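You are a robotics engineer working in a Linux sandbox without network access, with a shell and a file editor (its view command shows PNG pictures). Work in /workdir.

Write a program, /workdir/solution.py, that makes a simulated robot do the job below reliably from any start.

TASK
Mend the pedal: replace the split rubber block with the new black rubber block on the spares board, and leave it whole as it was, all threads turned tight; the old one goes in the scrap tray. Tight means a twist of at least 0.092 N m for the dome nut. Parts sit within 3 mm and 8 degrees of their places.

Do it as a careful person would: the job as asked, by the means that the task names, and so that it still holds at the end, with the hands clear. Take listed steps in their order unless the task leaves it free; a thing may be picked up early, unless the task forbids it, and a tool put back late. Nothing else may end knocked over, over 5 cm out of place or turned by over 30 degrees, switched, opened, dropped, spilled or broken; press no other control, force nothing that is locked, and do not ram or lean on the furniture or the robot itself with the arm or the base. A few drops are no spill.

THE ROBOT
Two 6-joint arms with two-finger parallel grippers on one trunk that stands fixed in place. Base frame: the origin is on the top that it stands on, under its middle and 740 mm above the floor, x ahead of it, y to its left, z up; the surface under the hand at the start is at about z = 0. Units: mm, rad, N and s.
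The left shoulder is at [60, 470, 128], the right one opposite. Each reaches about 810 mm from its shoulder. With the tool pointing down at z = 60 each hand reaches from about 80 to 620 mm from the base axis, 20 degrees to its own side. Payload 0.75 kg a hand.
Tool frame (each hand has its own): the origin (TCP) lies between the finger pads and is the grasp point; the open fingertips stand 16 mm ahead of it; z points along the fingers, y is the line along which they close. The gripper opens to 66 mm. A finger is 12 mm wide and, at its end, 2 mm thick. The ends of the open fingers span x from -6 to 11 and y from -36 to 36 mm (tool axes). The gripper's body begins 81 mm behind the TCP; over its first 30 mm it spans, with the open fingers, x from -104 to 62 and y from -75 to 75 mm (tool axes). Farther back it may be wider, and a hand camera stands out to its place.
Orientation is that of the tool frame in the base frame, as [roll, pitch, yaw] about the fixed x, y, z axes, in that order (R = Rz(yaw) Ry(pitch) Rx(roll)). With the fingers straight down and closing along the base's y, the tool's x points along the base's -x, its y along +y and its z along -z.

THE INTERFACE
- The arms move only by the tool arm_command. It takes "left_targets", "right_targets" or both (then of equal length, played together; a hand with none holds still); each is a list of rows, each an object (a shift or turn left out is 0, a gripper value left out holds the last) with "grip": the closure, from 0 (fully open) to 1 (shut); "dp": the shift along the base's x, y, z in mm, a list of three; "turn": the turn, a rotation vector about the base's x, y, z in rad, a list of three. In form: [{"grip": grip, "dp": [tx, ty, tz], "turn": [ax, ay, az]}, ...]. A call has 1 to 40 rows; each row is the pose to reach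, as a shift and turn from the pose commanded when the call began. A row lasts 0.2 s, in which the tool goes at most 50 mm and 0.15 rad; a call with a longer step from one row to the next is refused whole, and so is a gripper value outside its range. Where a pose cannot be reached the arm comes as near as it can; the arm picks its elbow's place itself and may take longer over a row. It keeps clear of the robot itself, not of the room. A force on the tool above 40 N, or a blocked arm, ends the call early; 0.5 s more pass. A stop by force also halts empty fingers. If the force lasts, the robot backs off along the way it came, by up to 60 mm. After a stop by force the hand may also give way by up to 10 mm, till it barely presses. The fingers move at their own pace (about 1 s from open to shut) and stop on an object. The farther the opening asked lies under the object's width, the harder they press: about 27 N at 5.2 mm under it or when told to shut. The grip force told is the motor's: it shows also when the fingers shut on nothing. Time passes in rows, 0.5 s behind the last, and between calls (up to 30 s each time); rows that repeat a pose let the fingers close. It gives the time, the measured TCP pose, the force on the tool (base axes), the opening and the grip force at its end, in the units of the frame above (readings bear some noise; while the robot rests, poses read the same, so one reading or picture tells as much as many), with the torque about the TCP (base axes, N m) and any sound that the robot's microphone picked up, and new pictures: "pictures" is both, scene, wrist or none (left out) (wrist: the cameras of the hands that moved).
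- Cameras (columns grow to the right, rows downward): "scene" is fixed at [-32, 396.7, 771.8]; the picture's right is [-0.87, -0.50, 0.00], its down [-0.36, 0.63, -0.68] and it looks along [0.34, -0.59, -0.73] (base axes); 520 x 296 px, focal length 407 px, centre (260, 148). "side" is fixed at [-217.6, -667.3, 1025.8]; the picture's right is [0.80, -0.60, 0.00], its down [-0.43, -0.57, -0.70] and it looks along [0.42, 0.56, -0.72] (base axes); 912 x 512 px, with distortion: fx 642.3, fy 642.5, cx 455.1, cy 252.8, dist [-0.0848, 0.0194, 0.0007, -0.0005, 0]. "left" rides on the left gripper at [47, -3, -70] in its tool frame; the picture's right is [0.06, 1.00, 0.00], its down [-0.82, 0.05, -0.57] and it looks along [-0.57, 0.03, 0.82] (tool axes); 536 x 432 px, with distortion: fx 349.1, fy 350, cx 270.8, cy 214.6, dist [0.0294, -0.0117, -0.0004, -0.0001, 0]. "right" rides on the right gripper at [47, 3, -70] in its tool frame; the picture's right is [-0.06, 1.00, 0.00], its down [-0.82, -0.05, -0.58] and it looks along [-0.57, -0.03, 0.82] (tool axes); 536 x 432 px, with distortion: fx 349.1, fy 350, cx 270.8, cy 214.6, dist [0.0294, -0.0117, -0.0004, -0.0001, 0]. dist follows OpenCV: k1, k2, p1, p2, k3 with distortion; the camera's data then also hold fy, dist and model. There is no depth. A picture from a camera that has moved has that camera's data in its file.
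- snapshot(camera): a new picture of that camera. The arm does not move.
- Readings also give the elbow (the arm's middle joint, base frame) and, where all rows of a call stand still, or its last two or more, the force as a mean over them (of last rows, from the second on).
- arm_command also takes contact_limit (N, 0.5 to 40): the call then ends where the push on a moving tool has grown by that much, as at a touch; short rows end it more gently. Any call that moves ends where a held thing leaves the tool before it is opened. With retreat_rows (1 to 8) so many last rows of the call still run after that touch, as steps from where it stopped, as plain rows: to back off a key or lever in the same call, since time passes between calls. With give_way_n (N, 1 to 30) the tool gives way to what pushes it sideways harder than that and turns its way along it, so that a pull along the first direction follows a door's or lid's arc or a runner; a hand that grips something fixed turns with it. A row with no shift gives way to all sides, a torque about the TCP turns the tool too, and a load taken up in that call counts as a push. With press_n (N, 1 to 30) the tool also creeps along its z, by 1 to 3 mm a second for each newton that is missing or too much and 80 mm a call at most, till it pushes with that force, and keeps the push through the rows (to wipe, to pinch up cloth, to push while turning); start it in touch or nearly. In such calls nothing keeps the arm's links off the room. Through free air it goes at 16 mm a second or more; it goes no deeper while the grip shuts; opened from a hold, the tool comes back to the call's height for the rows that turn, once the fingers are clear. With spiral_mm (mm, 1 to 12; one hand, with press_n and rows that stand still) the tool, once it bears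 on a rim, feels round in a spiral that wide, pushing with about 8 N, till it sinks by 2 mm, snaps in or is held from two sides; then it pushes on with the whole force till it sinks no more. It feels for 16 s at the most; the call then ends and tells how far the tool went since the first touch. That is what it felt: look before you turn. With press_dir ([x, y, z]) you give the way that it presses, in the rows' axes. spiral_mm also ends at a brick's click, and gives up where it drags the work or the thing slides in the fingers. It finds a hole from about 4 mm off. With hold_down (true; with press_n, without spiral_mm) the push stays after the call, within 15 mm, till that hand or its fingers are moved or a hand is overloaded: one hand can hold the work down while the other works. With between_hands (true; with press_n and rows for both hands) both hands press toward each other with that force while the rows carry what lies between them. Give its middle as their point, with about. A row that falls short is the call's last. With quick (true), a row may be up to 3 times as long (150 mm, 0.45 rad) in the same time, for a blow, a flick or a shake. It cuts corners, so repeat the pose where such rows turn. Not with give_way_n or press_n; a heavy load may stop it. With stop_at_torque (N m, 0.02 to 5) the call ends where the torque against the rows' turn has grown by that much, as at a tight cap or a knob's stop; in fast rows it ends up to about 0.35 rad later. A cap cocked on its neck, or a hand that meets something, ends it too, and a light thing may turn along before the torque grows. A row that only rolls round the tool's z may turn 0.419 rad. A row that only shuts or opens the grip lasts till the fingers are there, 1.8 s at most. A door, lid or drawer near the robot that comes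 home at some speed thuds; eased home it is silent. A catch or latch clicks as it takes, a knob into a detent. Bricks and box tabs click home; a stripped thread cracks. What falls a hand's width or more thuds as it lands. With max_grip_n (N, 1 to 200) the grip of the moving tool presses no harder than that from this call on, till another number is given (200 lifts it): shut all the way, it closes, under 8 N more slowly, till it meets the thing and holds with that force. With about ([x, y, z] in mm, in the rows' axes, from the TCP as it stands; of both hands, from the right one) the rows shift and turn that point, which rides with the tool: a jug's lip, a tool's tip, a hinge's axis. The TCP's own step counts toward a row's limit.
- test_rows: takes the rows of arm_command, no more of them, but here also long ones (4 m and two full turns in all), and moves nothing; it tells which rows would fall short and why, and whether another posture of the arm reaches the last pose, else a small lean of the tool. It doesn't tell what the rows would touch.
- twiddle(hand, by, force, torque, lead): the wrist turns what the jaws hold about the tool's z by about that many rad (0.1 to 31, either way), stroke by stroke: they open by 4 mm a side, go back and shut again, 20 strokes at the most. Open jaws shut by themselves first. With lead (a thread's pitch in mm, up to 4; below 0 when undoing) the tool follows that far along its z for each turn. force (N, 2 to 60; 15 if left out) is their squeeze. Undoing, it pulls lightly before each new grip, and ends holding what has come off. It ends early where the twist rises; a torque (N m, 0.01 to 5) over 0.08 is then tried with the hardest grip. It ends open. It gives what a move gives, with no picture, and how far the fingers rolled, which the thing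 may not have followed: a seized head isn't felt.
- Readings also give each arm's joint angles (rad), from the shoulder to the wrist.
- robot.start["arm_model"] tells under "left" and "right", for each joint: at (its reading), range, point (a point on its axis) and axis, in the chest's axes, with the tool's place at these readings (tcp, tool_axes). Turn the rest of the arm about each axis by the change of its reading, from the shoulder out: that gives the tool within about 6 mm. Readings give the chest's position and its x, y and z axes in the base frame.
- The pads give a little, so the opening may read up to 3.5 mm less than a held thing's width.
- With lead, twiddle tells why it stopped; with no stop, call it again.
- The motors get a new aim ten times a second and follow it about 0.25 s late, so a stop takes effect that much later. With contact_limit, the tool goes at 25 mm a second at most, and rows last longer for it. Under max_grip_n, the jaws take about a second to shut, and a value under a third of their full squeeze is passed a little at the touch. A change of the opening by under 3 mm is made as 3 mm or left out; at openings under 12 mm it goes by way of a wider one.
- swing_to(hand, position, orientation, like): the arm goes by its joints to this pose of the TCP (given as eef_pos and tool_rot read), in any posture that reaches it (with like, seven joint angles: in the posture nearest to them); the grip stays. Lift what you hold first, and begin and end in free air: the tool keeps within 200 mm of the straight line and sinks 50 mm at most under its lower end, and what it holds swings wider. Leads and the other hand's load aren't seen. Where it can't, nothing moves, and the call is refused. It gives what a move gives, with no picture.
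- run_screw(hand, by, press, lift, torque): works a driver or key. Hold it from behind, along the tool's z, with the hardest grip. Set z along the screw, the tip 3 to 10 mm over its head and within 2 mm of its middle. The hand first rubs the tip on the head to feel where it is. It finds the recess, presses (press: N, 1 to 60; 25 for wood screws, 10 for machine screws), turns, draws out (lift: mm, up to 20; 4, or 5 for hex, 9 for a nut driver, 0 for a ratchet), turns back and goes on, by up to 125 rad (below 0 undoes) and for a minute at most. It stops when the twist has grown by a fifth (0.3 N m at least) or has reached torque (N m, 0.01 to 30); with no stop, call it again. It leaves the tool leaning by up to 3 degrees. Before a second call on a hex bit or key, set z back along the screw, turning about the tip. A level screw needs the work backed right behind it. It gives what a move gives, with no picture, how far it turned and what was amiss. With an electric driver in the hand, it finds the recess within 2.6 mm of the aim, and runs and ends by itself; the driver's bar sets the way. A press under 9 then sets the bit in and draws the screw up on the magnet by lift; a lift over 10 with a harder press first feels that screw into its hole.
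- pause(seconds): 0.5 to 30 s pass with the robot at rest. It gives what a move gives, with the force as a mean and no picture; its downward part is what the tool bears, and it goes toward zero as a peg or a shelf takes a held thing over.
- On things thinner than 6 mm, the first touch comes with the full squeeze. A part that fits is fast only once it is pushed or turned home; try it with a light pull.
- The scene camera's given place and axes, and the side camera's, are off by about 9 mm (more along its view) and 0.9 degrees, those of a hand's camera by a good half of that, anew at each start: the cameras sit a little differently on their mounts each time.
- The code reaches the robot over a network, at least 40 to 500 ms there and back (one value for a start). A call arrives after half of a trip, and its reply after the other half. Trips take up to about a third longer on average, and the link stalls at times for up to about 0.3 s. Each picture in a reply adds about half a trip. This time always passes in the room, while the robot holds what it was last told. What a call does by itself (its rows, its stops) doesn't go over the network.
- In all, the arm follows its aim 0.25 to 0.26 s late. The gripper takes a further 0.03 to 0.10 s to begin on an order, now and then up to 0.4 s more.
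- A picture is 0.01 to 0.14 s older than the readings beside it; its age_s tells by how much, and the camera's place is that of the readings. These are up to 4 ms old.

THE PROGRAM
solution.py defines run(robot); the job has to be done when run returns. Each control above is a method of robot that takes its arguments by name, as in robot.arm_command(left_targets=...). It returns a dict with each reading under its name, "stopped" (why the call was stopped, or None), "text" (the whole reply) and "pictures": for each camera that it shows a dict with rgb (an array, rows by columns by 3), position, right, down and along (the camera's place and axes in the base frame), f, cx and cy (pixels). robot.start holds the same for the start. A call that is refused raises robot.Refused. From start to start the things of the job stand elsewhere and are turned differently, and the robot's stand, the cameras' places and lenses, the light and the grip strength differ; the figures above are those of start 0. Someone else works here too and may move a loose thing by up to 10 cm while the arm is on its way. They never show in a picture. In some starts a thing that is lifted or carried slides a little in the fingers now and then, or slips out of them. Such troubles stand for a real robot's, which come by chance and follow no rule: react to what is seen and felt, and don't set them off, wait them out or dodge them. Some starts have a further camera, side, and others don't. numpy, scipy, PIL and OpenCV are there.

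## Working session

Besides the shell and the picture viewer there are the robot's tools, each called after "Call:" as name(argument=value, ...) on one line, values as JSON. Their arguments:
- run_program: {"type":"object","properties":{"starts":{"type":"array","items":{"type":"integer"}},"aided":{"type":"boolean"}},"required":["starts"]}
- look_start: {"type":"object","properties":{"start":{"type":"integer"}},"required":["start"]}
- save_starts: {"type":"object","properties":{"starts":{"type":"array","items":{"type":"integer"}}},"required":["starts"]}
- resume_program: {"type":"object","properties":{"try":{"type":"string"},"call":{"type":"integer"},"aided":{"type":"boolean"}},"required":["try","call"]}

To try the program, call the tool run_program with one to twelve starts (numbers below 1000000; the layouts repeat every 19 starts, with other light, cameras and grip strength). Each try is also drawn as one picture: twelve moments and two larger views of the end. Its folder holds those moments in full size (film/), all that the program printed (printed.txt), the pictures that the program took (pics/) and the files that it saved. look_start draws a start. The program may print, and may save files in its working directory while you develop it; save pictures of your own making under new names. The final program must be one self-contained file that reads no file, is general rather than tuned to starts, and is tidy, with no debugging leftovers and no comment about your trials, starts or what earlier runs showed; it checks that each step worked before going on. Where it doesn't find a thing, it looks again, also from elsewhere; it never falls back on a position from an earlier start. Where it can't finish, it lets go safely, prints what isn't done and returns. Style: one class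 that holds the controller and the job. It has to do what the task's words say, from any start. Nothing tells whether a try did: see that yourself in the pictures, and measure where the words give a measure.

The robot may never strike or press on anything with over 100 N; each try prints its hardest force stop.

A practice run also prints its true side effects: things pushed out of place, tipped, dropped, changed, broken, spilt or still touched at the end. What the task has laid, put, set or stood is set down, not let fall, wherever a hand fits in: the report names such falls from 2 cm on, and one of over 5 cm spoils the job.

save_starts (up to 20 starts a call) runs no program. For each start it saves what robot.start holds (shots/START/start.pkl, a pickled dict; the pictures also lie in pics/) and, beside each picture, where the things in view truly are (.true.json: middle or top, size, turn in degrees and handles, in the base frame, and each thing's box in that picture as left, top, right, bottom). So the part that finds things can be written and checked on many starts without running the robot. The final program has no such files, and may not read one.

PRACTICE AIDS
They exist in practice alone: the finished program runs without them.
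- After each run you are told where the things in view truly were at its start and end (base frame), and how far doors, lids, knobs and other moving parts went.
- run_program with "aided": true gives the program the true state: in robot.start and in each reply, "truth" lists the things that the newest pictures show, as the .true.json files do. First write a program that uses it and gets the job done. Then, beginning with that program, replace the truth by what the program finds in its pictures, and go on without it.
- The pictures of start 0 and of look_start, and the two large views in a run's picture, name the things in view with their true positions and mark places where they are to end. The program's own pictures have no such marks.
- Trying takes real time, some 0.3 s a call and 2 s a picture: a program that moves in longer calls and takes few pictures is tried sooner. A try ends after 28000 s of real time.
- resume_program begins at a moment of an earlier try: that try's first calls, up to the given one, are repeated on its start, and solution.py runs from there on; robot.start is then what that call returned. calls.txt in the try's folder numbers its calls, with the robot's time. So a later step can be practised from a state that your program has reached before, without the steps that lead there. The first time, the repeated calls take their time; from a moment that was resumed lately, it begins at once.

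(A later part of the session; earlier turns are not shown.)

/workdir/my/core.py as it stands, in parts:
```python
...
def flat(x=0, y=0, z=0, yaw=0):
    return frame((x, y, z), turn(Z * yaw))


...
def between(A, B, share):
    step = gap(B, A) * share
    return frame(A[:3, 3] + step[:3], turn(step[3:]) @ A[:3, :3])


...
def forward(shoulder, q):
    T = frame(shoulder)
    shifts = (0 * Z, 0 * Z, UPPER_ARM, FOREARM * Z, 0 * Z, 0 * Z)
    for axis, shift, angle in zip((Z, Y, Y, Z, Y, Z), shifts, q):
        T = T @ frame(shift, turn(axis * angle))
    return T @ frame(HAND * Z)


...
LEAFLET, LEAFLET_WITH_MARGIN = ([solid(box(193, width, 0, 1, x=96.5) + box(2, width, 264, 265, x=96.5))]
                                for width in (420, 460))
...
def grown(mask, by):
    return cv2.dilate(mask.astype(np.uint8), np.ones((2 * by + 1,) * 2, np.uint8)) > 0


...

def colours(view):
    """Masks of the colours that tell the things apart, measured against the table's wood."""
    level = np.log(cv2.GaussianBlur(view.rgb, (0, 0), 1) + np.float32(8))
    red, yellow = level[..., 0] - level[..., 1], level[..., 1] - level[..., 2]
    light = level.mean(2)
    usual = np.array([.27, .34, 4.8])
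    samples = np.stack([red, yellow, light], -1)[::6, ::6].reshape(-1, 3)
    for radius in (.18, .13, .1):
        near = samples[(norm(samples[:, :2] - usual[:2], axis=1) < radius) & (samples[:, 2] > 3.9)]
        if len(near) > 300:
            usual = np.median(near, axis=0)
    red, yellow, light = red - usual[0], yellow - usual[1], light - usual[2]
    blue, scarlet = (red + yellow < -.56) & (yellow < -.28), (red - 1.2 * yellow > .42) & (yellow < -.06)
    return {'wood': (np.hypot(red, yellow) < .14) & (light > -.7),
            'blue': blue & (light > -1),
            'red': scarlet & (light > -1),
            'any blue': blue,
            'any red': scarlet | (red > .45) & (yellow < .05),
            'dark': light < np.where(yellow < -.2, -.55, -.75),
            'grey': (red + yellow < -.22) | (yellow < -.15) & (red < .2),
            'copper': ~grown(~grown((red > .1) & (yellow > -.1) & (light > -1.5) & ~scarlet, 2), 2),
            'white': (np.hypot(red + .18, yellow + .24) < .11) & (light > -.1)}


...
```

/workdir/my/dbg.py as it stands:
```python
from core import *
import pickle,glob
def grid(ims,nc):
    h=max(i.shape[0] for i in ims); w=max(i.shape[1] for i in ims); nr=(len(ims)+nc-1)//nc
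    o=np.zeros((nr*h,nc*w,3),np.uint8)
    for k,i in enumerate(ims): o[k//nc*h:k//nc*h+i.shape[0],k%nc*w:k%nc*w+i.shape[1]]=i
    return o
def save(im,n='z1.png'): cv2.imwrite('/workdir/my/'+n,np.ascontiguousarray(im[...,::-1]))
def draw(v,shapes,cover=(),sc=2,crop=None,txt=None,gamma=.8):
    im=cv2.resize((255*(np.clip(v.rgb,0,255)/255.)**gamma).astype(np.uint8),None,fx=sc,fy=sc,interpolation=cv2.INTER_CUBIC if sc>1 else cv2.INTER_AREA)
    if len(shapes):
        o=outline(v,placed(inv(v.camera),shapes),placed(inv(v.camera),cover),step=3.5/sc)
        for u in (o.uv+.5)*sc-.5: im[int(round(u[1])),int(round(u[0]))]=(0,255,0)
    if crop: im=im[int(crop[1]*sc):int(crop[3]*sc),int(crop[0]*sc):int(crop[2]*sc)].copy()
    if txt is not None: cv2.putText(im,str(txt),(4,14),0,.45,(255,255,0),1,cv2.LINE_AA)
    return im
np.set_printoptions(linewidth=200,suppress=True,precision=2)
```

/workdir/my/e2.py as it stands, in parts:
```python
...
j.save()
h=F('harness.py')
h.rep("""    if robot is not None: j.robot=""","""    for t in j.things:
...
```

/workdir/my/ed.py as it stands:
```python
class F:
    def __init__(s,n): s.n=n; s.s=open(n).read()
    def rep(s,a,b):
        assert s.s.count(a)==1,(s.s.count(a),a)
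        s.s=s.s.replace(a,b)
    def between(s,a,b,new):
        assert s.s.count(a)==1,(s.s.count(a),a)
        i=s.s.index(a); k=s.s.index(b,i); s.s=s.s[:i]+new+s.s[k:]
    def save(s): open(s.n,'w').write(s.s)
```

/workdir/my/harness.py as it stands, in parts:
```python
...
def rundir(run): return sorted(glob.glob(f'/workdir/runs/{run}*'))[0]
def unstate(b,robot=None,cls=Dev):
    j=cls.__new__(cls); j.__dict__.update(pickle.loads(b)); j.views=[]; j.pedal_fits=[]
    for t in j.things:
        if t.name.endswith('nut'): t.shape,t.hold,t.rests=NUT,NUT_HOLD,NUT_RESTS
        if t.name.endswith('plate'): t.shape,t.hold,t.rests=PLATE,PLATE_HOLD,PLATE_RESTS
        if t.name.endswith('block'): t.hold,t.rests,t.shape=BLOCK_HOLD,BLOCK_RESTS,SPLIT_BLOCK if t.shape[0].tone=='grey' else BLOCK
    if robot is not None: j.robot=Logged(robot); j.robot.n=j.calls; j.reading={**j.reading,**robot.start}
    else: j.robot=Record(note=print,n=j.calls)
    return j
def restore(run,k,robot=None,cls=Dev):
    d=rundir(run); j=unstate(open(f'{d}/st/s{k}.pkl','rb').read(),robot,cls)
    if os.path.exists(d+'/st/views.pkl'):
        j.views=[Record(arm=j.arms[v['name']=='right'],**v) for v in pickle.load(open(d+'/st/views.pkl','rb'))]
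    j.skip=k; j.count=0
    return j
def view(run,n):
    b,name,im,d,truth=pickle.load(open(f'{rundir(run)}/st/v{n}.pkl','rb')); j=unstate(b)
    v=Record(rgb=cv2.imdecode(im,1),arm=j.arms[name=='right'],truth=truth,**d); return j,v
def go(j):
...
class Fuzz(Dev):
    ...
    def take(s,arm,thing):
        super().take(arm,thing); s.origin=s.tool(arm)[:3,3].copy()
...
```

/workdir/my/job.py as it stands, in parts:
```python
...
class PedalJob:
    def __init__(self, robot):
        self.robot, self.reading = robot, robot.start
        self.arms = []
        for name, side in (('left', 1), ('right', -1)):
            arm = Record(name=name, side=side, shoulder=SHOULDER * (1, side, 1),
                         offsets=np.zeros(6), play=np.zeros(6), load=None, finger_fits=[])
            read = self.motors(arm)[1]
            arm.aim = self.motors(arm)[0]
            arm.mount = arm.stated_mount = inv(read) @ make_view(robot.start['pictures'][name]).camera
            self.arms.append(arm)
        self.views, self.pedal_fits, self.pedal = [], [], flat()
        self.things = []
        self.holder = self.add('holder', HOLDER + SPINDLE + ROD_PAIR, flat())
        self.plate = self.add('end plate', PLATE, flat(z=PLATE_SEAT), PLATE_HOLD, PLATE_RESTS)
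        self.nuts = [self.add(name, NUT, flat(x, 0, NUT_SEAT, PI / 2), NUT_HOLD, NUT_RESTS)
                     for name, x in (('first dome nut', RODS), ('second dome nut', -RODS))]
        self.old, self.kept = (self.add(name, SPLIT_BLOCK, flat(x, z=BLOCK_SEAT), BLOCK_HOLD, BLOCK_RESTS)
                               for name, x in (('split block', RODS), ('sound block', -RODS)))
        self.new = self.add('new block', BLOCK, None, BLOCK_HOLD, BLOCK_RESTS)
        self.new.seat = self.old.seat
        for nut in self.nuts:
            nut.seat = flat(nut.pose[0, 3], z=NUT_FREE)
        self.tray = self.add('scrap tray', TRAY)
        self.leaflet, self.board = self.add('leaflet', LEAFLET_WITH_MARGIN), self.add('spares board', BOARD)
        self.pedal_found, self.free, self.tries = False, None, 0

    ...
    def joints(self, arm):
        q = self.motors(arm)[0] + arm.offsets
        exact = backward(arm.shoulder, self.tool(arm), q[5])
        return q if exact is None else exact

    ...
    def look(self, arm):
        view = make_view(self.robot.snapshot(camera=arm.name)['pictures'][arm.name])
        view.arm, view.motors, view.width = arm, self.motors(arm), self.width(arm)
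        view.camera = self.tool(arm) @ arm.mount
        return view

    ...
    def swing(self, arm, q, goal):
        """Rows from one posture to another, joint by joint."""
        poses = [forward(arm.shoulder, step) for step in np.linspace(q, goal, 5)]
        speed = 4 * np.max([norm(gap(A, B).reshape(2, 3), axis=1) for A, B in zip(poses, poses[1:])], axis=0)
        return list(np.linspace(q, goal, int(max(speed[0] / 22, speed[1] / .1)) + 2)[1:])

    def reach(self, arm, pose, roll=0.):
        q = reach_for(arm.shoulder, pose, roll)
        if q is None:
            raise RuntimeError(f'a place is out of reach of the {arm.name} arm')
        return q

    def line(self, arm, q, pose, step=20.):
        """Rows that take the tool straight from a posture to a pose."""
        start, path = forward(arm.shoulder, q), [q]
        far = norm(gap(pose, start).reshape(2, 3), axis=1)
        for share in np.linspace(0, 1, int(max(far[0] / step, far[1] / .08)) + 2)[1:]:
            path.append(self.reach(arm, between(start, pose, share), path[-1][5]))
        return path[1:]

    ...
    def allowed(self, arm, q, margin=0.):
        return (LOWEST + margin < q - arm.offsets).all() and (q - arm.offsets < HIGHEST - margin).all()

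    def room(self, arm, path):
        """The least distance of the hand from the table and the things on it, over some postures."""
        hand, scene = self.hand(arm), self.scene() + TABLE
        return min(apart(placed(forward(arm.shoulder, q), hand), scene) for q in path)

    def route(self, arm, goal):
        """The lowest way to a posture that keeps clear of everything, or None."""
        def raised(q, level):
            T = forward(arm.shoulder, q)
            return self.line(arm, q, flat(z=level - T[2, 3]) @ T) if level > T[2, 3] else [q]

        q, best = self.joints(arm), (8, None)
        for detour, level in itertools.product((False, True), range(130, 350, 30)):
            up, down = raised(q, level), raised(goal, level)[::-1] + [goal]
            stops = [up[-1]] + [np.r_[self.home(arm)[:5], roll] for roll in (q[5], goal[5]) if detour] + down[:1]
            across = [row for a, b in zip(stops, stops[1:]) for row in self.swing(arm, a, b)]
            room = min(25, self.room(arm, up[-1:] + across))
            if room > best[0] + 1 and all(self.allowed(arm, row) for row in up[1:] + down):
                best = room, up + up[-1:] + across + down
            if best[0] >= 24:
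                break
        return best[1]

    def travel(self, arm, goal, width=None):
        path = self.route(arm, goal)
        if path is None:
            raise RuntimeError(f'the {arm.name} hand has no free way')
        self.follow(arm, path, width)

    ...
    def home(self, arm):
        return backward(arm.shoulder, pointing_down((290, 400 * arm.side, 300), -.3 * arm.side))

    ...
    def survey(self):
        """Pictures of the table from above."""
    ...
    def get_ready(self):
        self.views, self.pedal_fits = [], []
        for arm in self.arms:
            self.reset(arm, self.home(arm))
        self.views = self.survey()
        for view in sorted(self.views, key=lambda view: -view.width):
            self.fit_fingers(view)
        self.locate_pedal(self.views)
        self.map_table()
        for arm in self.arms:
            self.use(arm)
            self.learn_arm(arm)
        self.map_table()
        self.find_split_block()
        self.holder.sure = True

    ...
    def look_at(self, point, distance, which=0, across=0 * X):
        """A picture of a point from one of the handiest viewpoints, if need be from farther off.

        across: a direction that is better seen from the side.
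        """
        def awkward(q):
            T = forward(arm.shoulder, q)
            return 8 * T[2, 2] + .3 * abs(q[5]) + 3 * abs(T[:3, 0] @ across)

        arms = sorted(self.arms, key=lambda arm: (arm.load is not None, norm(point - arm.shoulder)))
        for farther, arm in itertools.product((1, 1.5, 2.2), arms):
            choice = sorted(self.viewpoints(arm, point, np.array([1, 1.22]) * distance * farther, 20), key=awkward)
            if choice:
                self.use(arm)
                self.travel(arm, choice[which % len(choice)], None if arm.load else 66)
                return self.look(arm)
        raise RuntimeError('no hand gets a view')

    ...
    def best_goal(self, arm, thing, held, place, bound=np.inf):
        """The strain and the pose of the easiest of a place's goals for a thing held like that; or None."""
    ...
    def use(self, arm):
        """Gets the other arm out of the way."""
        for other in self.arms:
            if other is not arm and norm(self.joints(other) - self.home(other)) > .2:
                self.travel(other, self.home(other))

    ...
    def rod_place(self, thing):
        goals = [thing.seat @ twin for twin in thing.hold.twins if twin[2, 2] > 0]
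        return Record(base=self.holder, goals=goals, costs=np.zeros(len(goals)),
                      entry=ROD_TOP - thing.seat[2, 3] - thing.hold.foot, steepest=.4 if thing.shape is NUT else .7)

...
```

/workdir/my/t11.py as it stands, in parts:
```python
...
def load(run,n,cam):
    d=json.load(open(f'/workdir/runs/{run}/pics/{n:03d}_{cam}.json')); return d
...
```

View /workdir/my/z1.png

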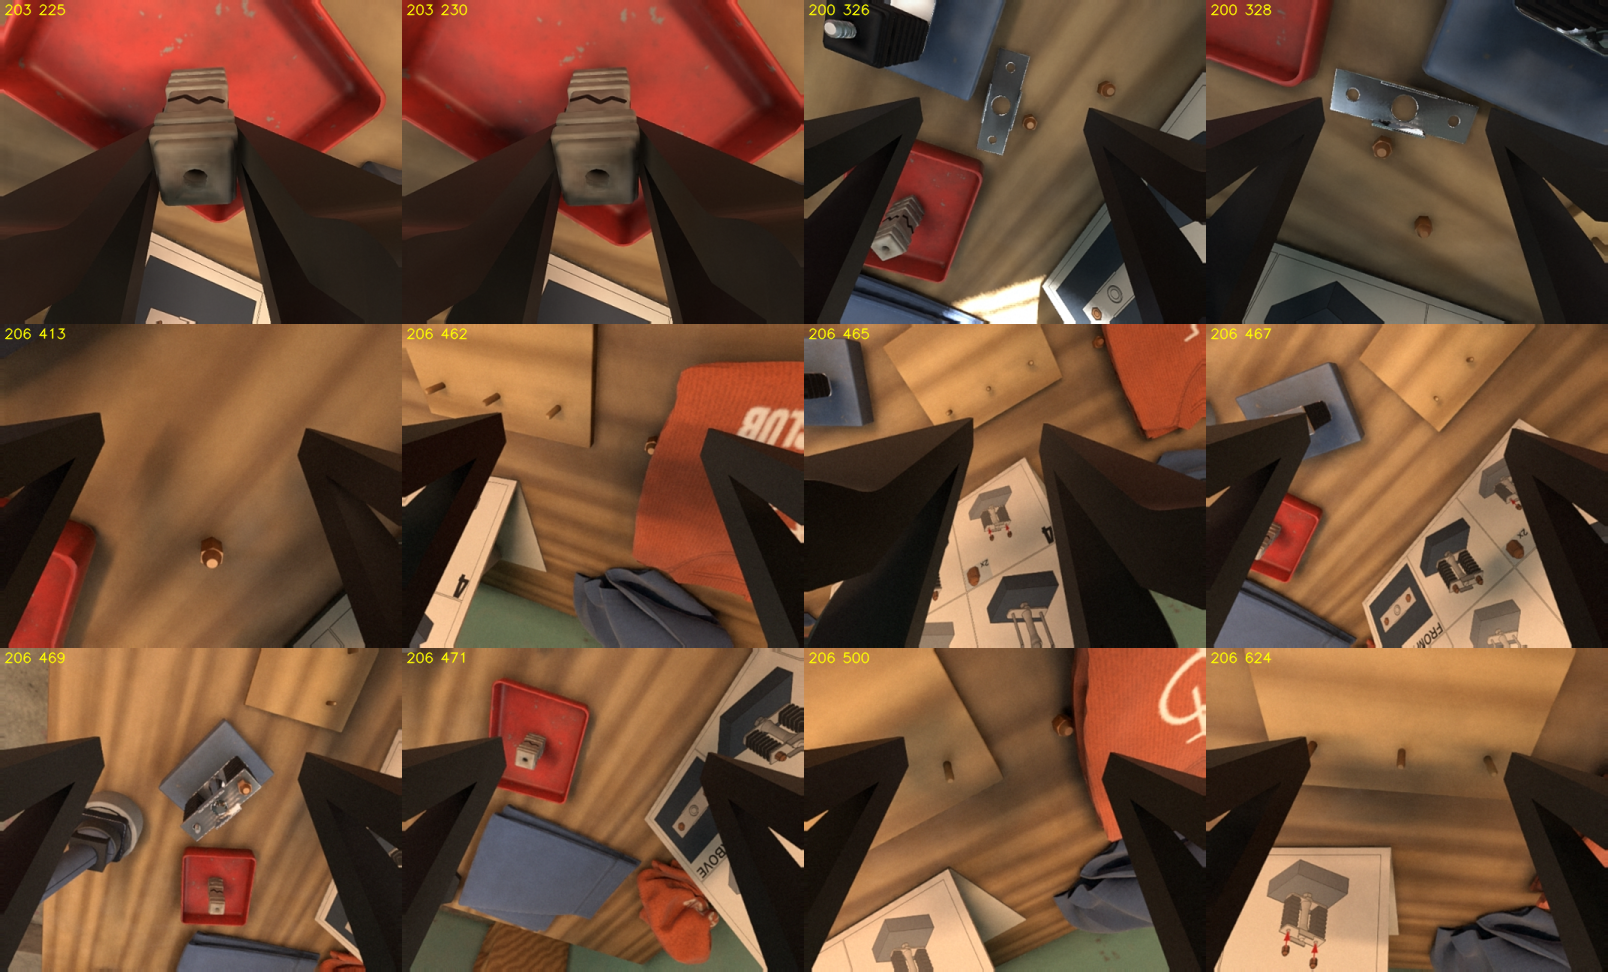

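```bash
cd /workdir/my; cat > t41.py <<'EOF'
from harness import *
def usual_of(rgb):
    level = np.log(cv2.GaussianBlur(rgb, (0, 0), 1) + np.float32(8))
    red, yellow = level[..., 0] - level[..., 1], level[..., 1] - level[..., 2]
    light = level.mean(2)
    usual = np.array([.27, .34, 4.8])
    samples = np.stack([red, yellow, light], -1)[::6, ::6].reshape(-1, 3)
    for radius in (.18, .13, .1):
        near = samples[(norm(samples[:, :2] - usual[:2], axis=1) < radius) & (samples[:, 2] > 3.9)]
        if len(near) > 300: usual = np.median(near, axis=0)
    return usual
for d in sorted(glob.glob('/workdir/runs/039*')):
    U={'left':[],'right':[]}
    for f in sorted(glob.glob(d+'/st/v[0-9]*.pkl'),key=lambda f:int(f.split('/v')[-1][:-4])):
        b,name,im,dd,_=pickle.load(open(f,'rb')); U[name].append(usual_of(cv2.imdecode(im,1)))
    for a in U:
        u=np.array(U[a]); m=np.median(u[:4],0); e=u-m
        print(d[-3:],a,len(u),m,'p10',np.percentile(e,10,axis=0),'p90',np.percentile(e,90,axis=0),'min',e.min(0),'max',e.max(0))
EOF
python t41.py
```

```text
200 left 65 [0.2  0.32 4.61] p10 [-0.02 -0.03 -0.14] p90 [0.   0.   0.08] min [-0.05 -0.07 -0.23] max [0.   0.02 0.14]
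200 right 25 [0.19 0.31 4.35] p10 [-0.   -0.01 -0.03] p90 [0.01 0.02 0.23] min [-0.01 -0.01 -0.1 ] max [0.01 0.02 0.37]
201 left 65 [0.26 0.37 4.77] p10 [-0.01 -0.02 -0.16] p90 [0.01 0.01 0.03] min [-0.02 -0.04 -0.24] max [0.02 0.03 0.08]
201 right 19 [0.25 0.34 4.92] p10 [ 0.   -0.   -0.11] p90 [0.02 0.02 0.12] min [-0.01 -0.   -0.13] max [0.02 0.03 0.15]
202 left 40 [0.24 0.34 4.87] p10 [-0.01 -0.02 -0.08] p90 [0.   0.02 0.11] min [-0.01 -0.02 -0.11] max [0.01 0.04 0.14]
202 right 42 [0.26 0.36 5.07] p10 [-0.    0.   -0.16] p90 [0.02 0.03 0.01] min [-0.   -0.   -0.23] max [0.03 0.04 0.07]
203 left 36 [0.32 0.42 4.7 ] p10 [-0.01 -0.01 -0.17] p90 [0.01 0.01 0.06] min [-0.14 -0.23 -0.23] max [0.01 0.02 0.54]
203 right 38 [0.29 0.41 4.87] p10 [-0.09 -0.18 -0.25] p90 [0.02 0.01 0.06] min [-0.09 -0.18 -0.32] max [0.02 0.02 0.08]
204 left 49 [0.23 0.3  4.96] p10 [-0.01 -0.01 -0.13] p90 [0.01 0.02 0.03] min [-0.03 -0.02 -0.28] max [0.01 0.04 0.13]
204 right 33 [0.17 0.26 5.08] p10 [-0.    0.   -0.11] p90 [0.02 0.03 0.02] min [-0.01 -0.   -0.16] max [0.02 0.04 0.09]
205 left 13 [0.26 0.35 4.85] p10 [-0.01 -0.02 -0.03] p90 [0.   0.01 0.02] min [-0.01 -0.03 -0.15] max [0.01 0.02 0.05]
205 right 74 [0.28 0.34 4.84] p10 [-0.01 -0.01 -0.09] p90 [0.01 0.02 0.1 ] min [-0.03 -0.03 -0.24] max [0.03 0.07 0.18]
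206 left 109 [0.36 0.46 4.66] p10 [-0.02 -0.02 -0.11] p90 [0.01 0.02 0.11] min [-0.1  -0.16 -0.3 ] max [0.03 0.04 0.21]
206 right 42 [0.22 0.35 5.09] p10 [-0.01 -0.01 -0.24] p90 [0.02 0.03 0.05] min [-0.01 -0.02 -0.35] max [0.04 0.06 0.1 ]
207 left 56 [0.24 0.36 4.59] p10 [-0.01 -0.02 -0.12] p90 [0.01 0.01 0.05] min [-0.01 -0.03 -0.2 ] max [0.01 0.03 0.1 ]
207 right 27 [0.25 0.35 4.67] p10 [-0.   -0.01 -0.11] p90 [0.01 0.01 0.08] min [-0.01 -0.02 -0.12] max [0.01 0.02 0.15]
208 left 45 [0.21 0.33 4.87] p10 [-0.   -0.01 -0.17] p90 [0.01 0.03 0.03] min [-0.01 -0.02 -0.25] max [0.02 0.05 0.07]
208 right 34 [0.24 0.34 4.92] p10 [ 0.   -0.   -0.17] p90 [0.02 0.03 0.04] min [-0.01 -0.01 -0.2 ] max [0.03 0.04 0.11]
209 left 51 [0.28 0.41 4.83] p10 [-0.01 -0.01 -0.2 ] p90 [0.01 0.01 0.02] min [-0.01 -0.01 -0.25] max [0.01 0.02 0.06]
209 right 33 [0.24 0.38 4.81] p10 [-0.   -0.01 -0.13] p90 [0.01 0.01 0.03] min [-0.01 -0.02 -0.21] max [0.02 0.03 0.06]
```

```bash
cd /workdir/my; cat > /tmp/e.py <<'EOF'
from ed import F
c=F('core.py')
c.between("def colours(view):","    blue, scarlet =",'''def tints(view):
    """Each pixel's redness, yellowness and lightness."""
    level = np.log(cv2.GaussianBlur(view.rgb, (0, 0), 1) + np.float32(8))
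    return np.dstack([level[..., 0] - level[..., 1], level[..., 1] - level[..., 2], level.mean(2)])


def wood_tint(pictures, guess=(.27, .37, 4.8), radii=(.18, .13, .1)):
    """The tint of the table's wood in a camera's pictures: the commonest one near a guess."""
    samples = np.vstack([picture[::6, ::6].reshape(-1, 3) for picture in pictures])
    for radius in radii:
        near = samples[(norm(samples[:, :2] - guess[:2], axis=1) < radius) & (samples[:, 2] > 3.9)]
        if len(near) > 300:
            guess = np.median(near, axis=0)
    return guess


def colours(view):
    """Masks of the colours that tell the things apart, measured against the table's wood."""
    picture = tints(view)
    red, yellow, light = cv2.split(picture - np.float32(wood_tint([picture], view.arm.wood, (.07,))))
''')
c.save()
j=F('job.py')
j.rep("""        self.views = self.survey()
""","""        self.views = self.survey()
        for arm in self.arms:
            arm.wood = wood_tint([tints(view) for view in self.views if view.arm is arm])
""")
j.rep("load=None, finger_fits=[])","load=None, finger_fits=[], wood=None)")
j.save()
h=F('harness.py')
h.rep("""    j.skip=k; j.count=0
    return j
def view(run,n):
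    b,name,im,d,truth=pickle.load(open(f'{rundir(run)}/st/v{n}.pkl','rb')); j=unstate(b)
""","""    j.skip=k; j.count=0; woods(j,d)
    return j
WOODS={}
def woods(j,d):
    if getattr(j.arms[0],'wood',None) is None:
        if d not in WOODS:
            fs=[pickle.load(open(f,'rb')) for f in sorted(glob.glob(d+'/st/v[0-9]*.pkl'),key=lambda f:int(f.split('/v')[-1][:-4]))[:8]]
            WOODS[d]=[wood_tint([tints(Record(rgb=cv2.imdecode(f[2],1))) for f in ([f for f in fs if f[1]==a.name] or fs)]) for a in j.arms]
        for a,w in zip(j.arms,WOODS[d]): a.wood=w
def view(run,n):
    b,name,im,d,truth=pickle.load(open(f'{rundir(run)}/st/v{n}.pkl','rb')); j=unstate(b); woods(j,rundir(run))
""")
h.rep("""        if t.name.endswith('block')""","""        if t.name=='leaflet': t.shape=LEAFLET_WITH_MARGIN
        if t.name.endswith('block')""")
h.save()
EOF
PYTHONPATH=. python /tmp/e.py; cat > t42.py <<'EOF'
from harness import *
for d in sorted(glob.glob('/workdir/runs/039*')):
    j=restore(d.split('/')[-1],3); print(d[-3:],[a.wood for a in j.arms])
ims=[]
for run,n,c in (('039_start206',500,(350,105)),('039_start206',462,(330,165)),('039_start206',413,(280,300)),('039_start200',328,(235,200))):
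    j,v=view(run,n); t=tints(v)-v.arm.wood; m=colours(v)['copper']
    s=np.s_[c[1]-45:c[1]+45,c[0]-45:c[0]+45]
    row=[v.rgb[s]]+[np.dstack([np.clip(128+k*t[s][...,i],0,255).astype(np.uint8)]*3) for i,k in ((0,200),(1,200),(2,70))]+[np.dstack([m[s].astype(np.uint8)*255]*3)]
    ims+=[cv2.resize(i,None,fx=2.5,fy=2.5,interpolation=cv2.INTER_NEAREST) for i in row]
    if n==500: print(t[c[1]-2,c[0]-20:c[0]+45:3].T)
save(grid(ims,5))
EOF
python t42.py
```

```text
200 [array([0.2 , 0.32, 4.62], dtype=float32), array([0.19, 0.32, 4.39], dtype=float32)]
201 [array([0.26, 0.36, 4.75], dtype=float32), array([0.25, 0.34, 4.95], dtype=float32)]
202 [array([0.23, 0.34, 4.88], dtype=float32), array([0.26, 0.36, 5.08], dtype=float32)]
203 [array([0.32, 0.42, 4.72], dtype=float32), array([0.29, 0.41, 4.87], dtype=float32)]
204 [array([0.23, 0.3 , 4.96], dtype=float32), array([0.17, 0.26, 5.06], dtype=float32)]
205 [array([0.26, 0.35, 4.87], dtype=float32), array([0.28, 0.34, 4.88], dtype=float32)]
206 [array([0.35, 0.46, 4.67], dtype=float32), array([0.23, 0.36, 5.09], dtype=float32)]
207 [array([0.25, 0.36, 4.61], dtype=float32), array([0.25, 0.35, 4.67], dtype=float32)]
208 [array([0.21, 0.33, 4.85], dtype=float32), array([0.24, 0.34, 4.92], dtype=float32)]
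209 [array([0.27, 0.41, 4.82], dtype=float32), array([0.24, 0.38, 4.82], dtype=float32)]
[[ 0.03  0.23  0.31  0.23  0.21  0.18  0.16  0.22  0.37  0.48  0.51  0.31  0.37  0.36  0.4   0.34  0.4   0.43  0.45  0.43  0.43  0.41]
 [-0.01  0.28  0.42  0.17  0.21  0.19  0.2   0.24  0.27  0.24  0.01 -0.07  0.02 -0.    0.01 -0.04  0.03  0.04  0.05  0.05  0.04  0.02]
 [-0.41 -0.85 -0.87 -0.45 -0.54 -0.66 -0.69 -0.84 -1.24 -1.63 -1.36 -0.61 -0.68 -0.8  -0.64 -0.15 -0.12 -0.09 -0.09 -0.07 -0.07 -0.02]]
```

View /workdir/my/z1.png

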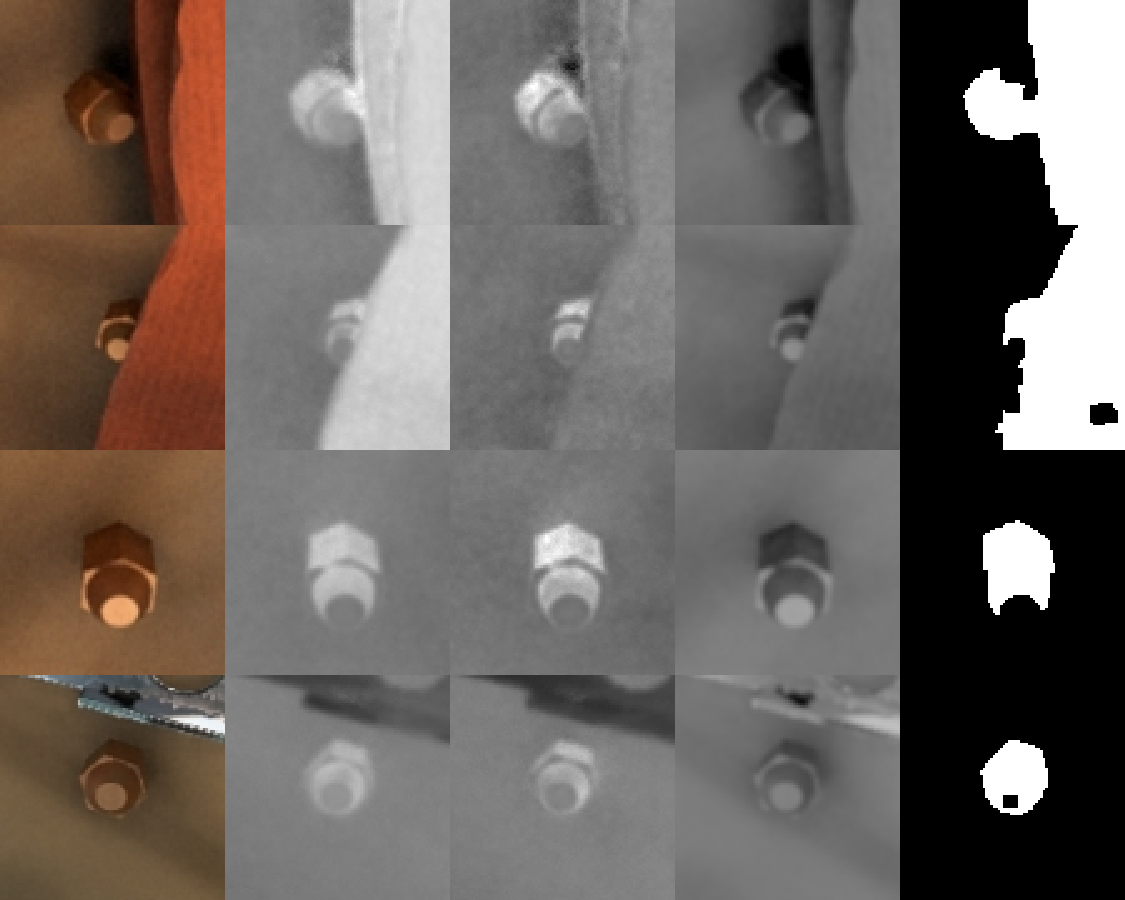

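```bash
cd /workdir/my; cat > /tmp/e.py <<'EOF'
from ed import F
c=F('core.py')
c.rep("""            'copper': ~grown(~grown((red > .1) & (yellow > -.1) & (light > -1.5) & ~scarlet, 2), 2),
""","""            'copper': ~grown(~grown((red > .1) & (yellow > np.maximum(red - .28, -.1)) & (light > -1.5), 2), 2),
""")
c.save()
EOF
PYTHONPATH=. python /tmp/e.py; cat > t43.py <<'EOF'
from harness import *
j,v=view('039_start206',449); j.note=lambda *a:None
arm=v.arm; t=j.nuts[0]; j.take(arm,t)
place=j.rod_place(t); goal=j.best_goal(arm,t,t.pose,place)
g=j.reach(arm,flat(z=place.entry+22)@j.pedal@goal[1]@inv(t.pose))
q=j.joints(arm); print(q,g,j.room(arm,[g]))
def raised(q, level):
    T = forward(arm.shoulder, q)
    return j.line(arm, q, flat(z=level - T[2, 3]) @ T) if level > T[2, 3] else [q]
for level in range(130,350,30):
    up, down = raised(q, level), raised(g, level)[::-1] + [g]
    out=[]
    for mids in ([],[np.r_[up[-1][:5],g[5]]],[np.r_[down[0][:5],q[5]]]):
        stops=[up[-1]]+mids+down[:1]
        across = [row for a, b in zip(stops, stops[1:]) for row in j.swing(arm, a, b)]
        out.append(round(j.room(arm,up[-1:]+across),1))
    print(level,out,all(j.allowed(arm,r) for r in up[1:]+down))
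EOF
python t43.py 2>&1 | sed 's/np.float64//g'; grep -c "r40" ../runs/039_start20*/log.txt
```

```text
[-1.05  0.7   1.21  0.    1.23 -0.09] [-1.39  0.12  1.6   0.    1.42 -0.32] 21.899718535783194
130 [(21.9), (21.9), (21.7)] True
160 [(21.9), (21.9), (21.9)] True
190 [(36.3), (36.3), (36.3)] True
220 [(48.1), (48.1), (46.3)] True
250 [(48.1), (48.1), (46.3)] True
280 [(48.1), (48.1), (46.3)] True
310 [(48.1), (48.1), (46.4)] True
340 [(48.1), (48.1), (46.4)] True
../runs/039_start200/log.txt:5
../runs/039_start201/log.txt:6
../runs/039_start202/log.txt:3
../runs/039_start203/log.txt:2
../runs/039_start204/log.txt:4
../runs/039_start205/log.txt:4
../runs/039_start206/log.txt:7
../runs/039_start207/log.txt:5
../runs/039_start208/log.txt:3
../runs/039_start209/log.txt:3
```

```bash
cd /workdir/my; cat > /tmp/e.py <<'EOF'
from ed import F
j=F('job.py')
j.between("        q, best = self.joints(arm), (8, None)","    def travel",'''        q, home, best = self.joints(arm), self.home(arm), (8, None)
        for way, level in itertools.product(range(4), range(130, 350, 30)):
            if best[0] >= (24 if way < 3 else 14):
                break
            up, down = raised(q, level), raised(goal, level)[::-1] + [goal]
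            turning = [None, up[-1], down[0], home][way]
            stops = up[-1:] + [np.r_[turning[:5], roll] for roll in (q[5], goal[5]) if way] + down[:1]
            across = [row for a, b in zip(stops, stops[1:]) for row in self.swing(arm, a, b)]
            room = min(25, self.room(arm, up[-1:] + across))
            if room > best[0] + 1 and all(self.allowed(arm, row) for row in up[1:] + down):
                best = room, up + up[-1:] + across + down
        return best[1]

''')
j.rep('''        """The lowest way to a posture that keeps clear of everything, or None."""
''','''        """The lowest way to a posture that keeps clear of everything, or None.

        The hand turns on the way, or if need be at its start, at its end or at home.
        """
''')
j.rep("""            if choice:
                self.use(arm)
                self.travel(arm, choice[which % len(choice)], None if arm.load else 66)
                return self.look(arm)
""","""            for q in (choice[which % len(choice):] + choice)[:6] if choice else []:
                if self.route(arm, q):
                    self.use(arm)
                    self.travel(arm, q, None if arm.load else 66)
                    return self.look(arm)
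""")
j.save()
EOF
PYTHONPATH=. python /tmp/e.py; grep -B6 -A1 "has no free way" ../runs/039_start206/log.txt | cut -c1-150 | tail -26
```

```text
#515 snapshot {'camera': 'right'}
#516 arm r r9  t 1026.2 p [107.2, -186.5, 305.9] F [0.1, 1.9, 0.4] Tz 0.03 w 66.0 g 0.1 q6 0.021 
#517 snapshot {'camera': 'right'}
#518 arm r r11  t 1029.5 p [234.5, -59.0, 305.9] F [-1.0, -1.1, -0.3] Tz -0.02 w 66.0 g 0.1 q6 0.016 
#519 snapshot {'camera': 'right'}
#520 arm r r23  t 1037.5 p [297.2, -399.0, 303.1] F [1.0, 1.4, 2.5] Tz -0.03 w 66.0 g 0.0 q6 0.01 
    TROUBLE the left hand has no free way
#521 pause {'seconds': 0.5}
--
#588 arm l r14  t 1184.3 p [274.1, 234.4, 236.5] F [0.5, -0.3, -2.7] Tz -0.01 w 66.0 g 0.0 q6 -0.246 
#589 swi l r0  t 1185.3 p [274.1, 234.4, 236.6] F [0.2, -1.1, 2.5] Tz 0.0 w 66.0 g 0.0 q6 -0.246 
#590 arm r r1  t 1186.2 p [294.8, -399.3, 300.7] F [0.9, 1.0, 0.7] Tz -0.01 w 65.9 g 0.2 q6 0.009 
#591 swi r r0  t 1187.1 p [295.1, -399.5, 300.7] F [-0.3, 0.5, 1.4] Tz 0.0 w 65.9 g 0.1 q6 0.009 
#592 arm l r11  t 1190.5 p [150.9, 211.1, 243.5] F [1.4, -2.4, 1.0] Tz -0.04 w 66.0 g 0.0 q6 -0.415 
#593 snapshot {'camera': 'left'}
    TROUBLE the left hand has no free way
#594 pause {'seconds': 0.5}
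--
    match 0.33 0.67 [440.52 474.35   0.  ] 1.0
    fit first dome nut 0.0 0 0.0 [0. 0. 0. 0. 0. 0.] 1.0
#625 arm l r23  t 1264.0 p [276.7, 404.5, 299.1] F [2.4, -0.2, 2.3] Tz 0.0 w 65.7 g 0.0 q6 -0.066 
#626 arm r r19  t 1268.6 p [436.8, -224.8, 102.7] F [1.3, 0.3, 2.0] Tz 0.02 w 66.0 g 0.1 q6 0.347 
#627 snapshot {'camera': 'right'}
#628 arm r r19  t 1274.3 p [295.6, -398.0, 301.0] F [1.3, 0.0, 0.5] Tz 0.02 w 66.0 g 0.1 q6 0.014 
    TROUBLE the left hand has no free way
STEP 11 clear_off [] after call 628 t 1274.3
```

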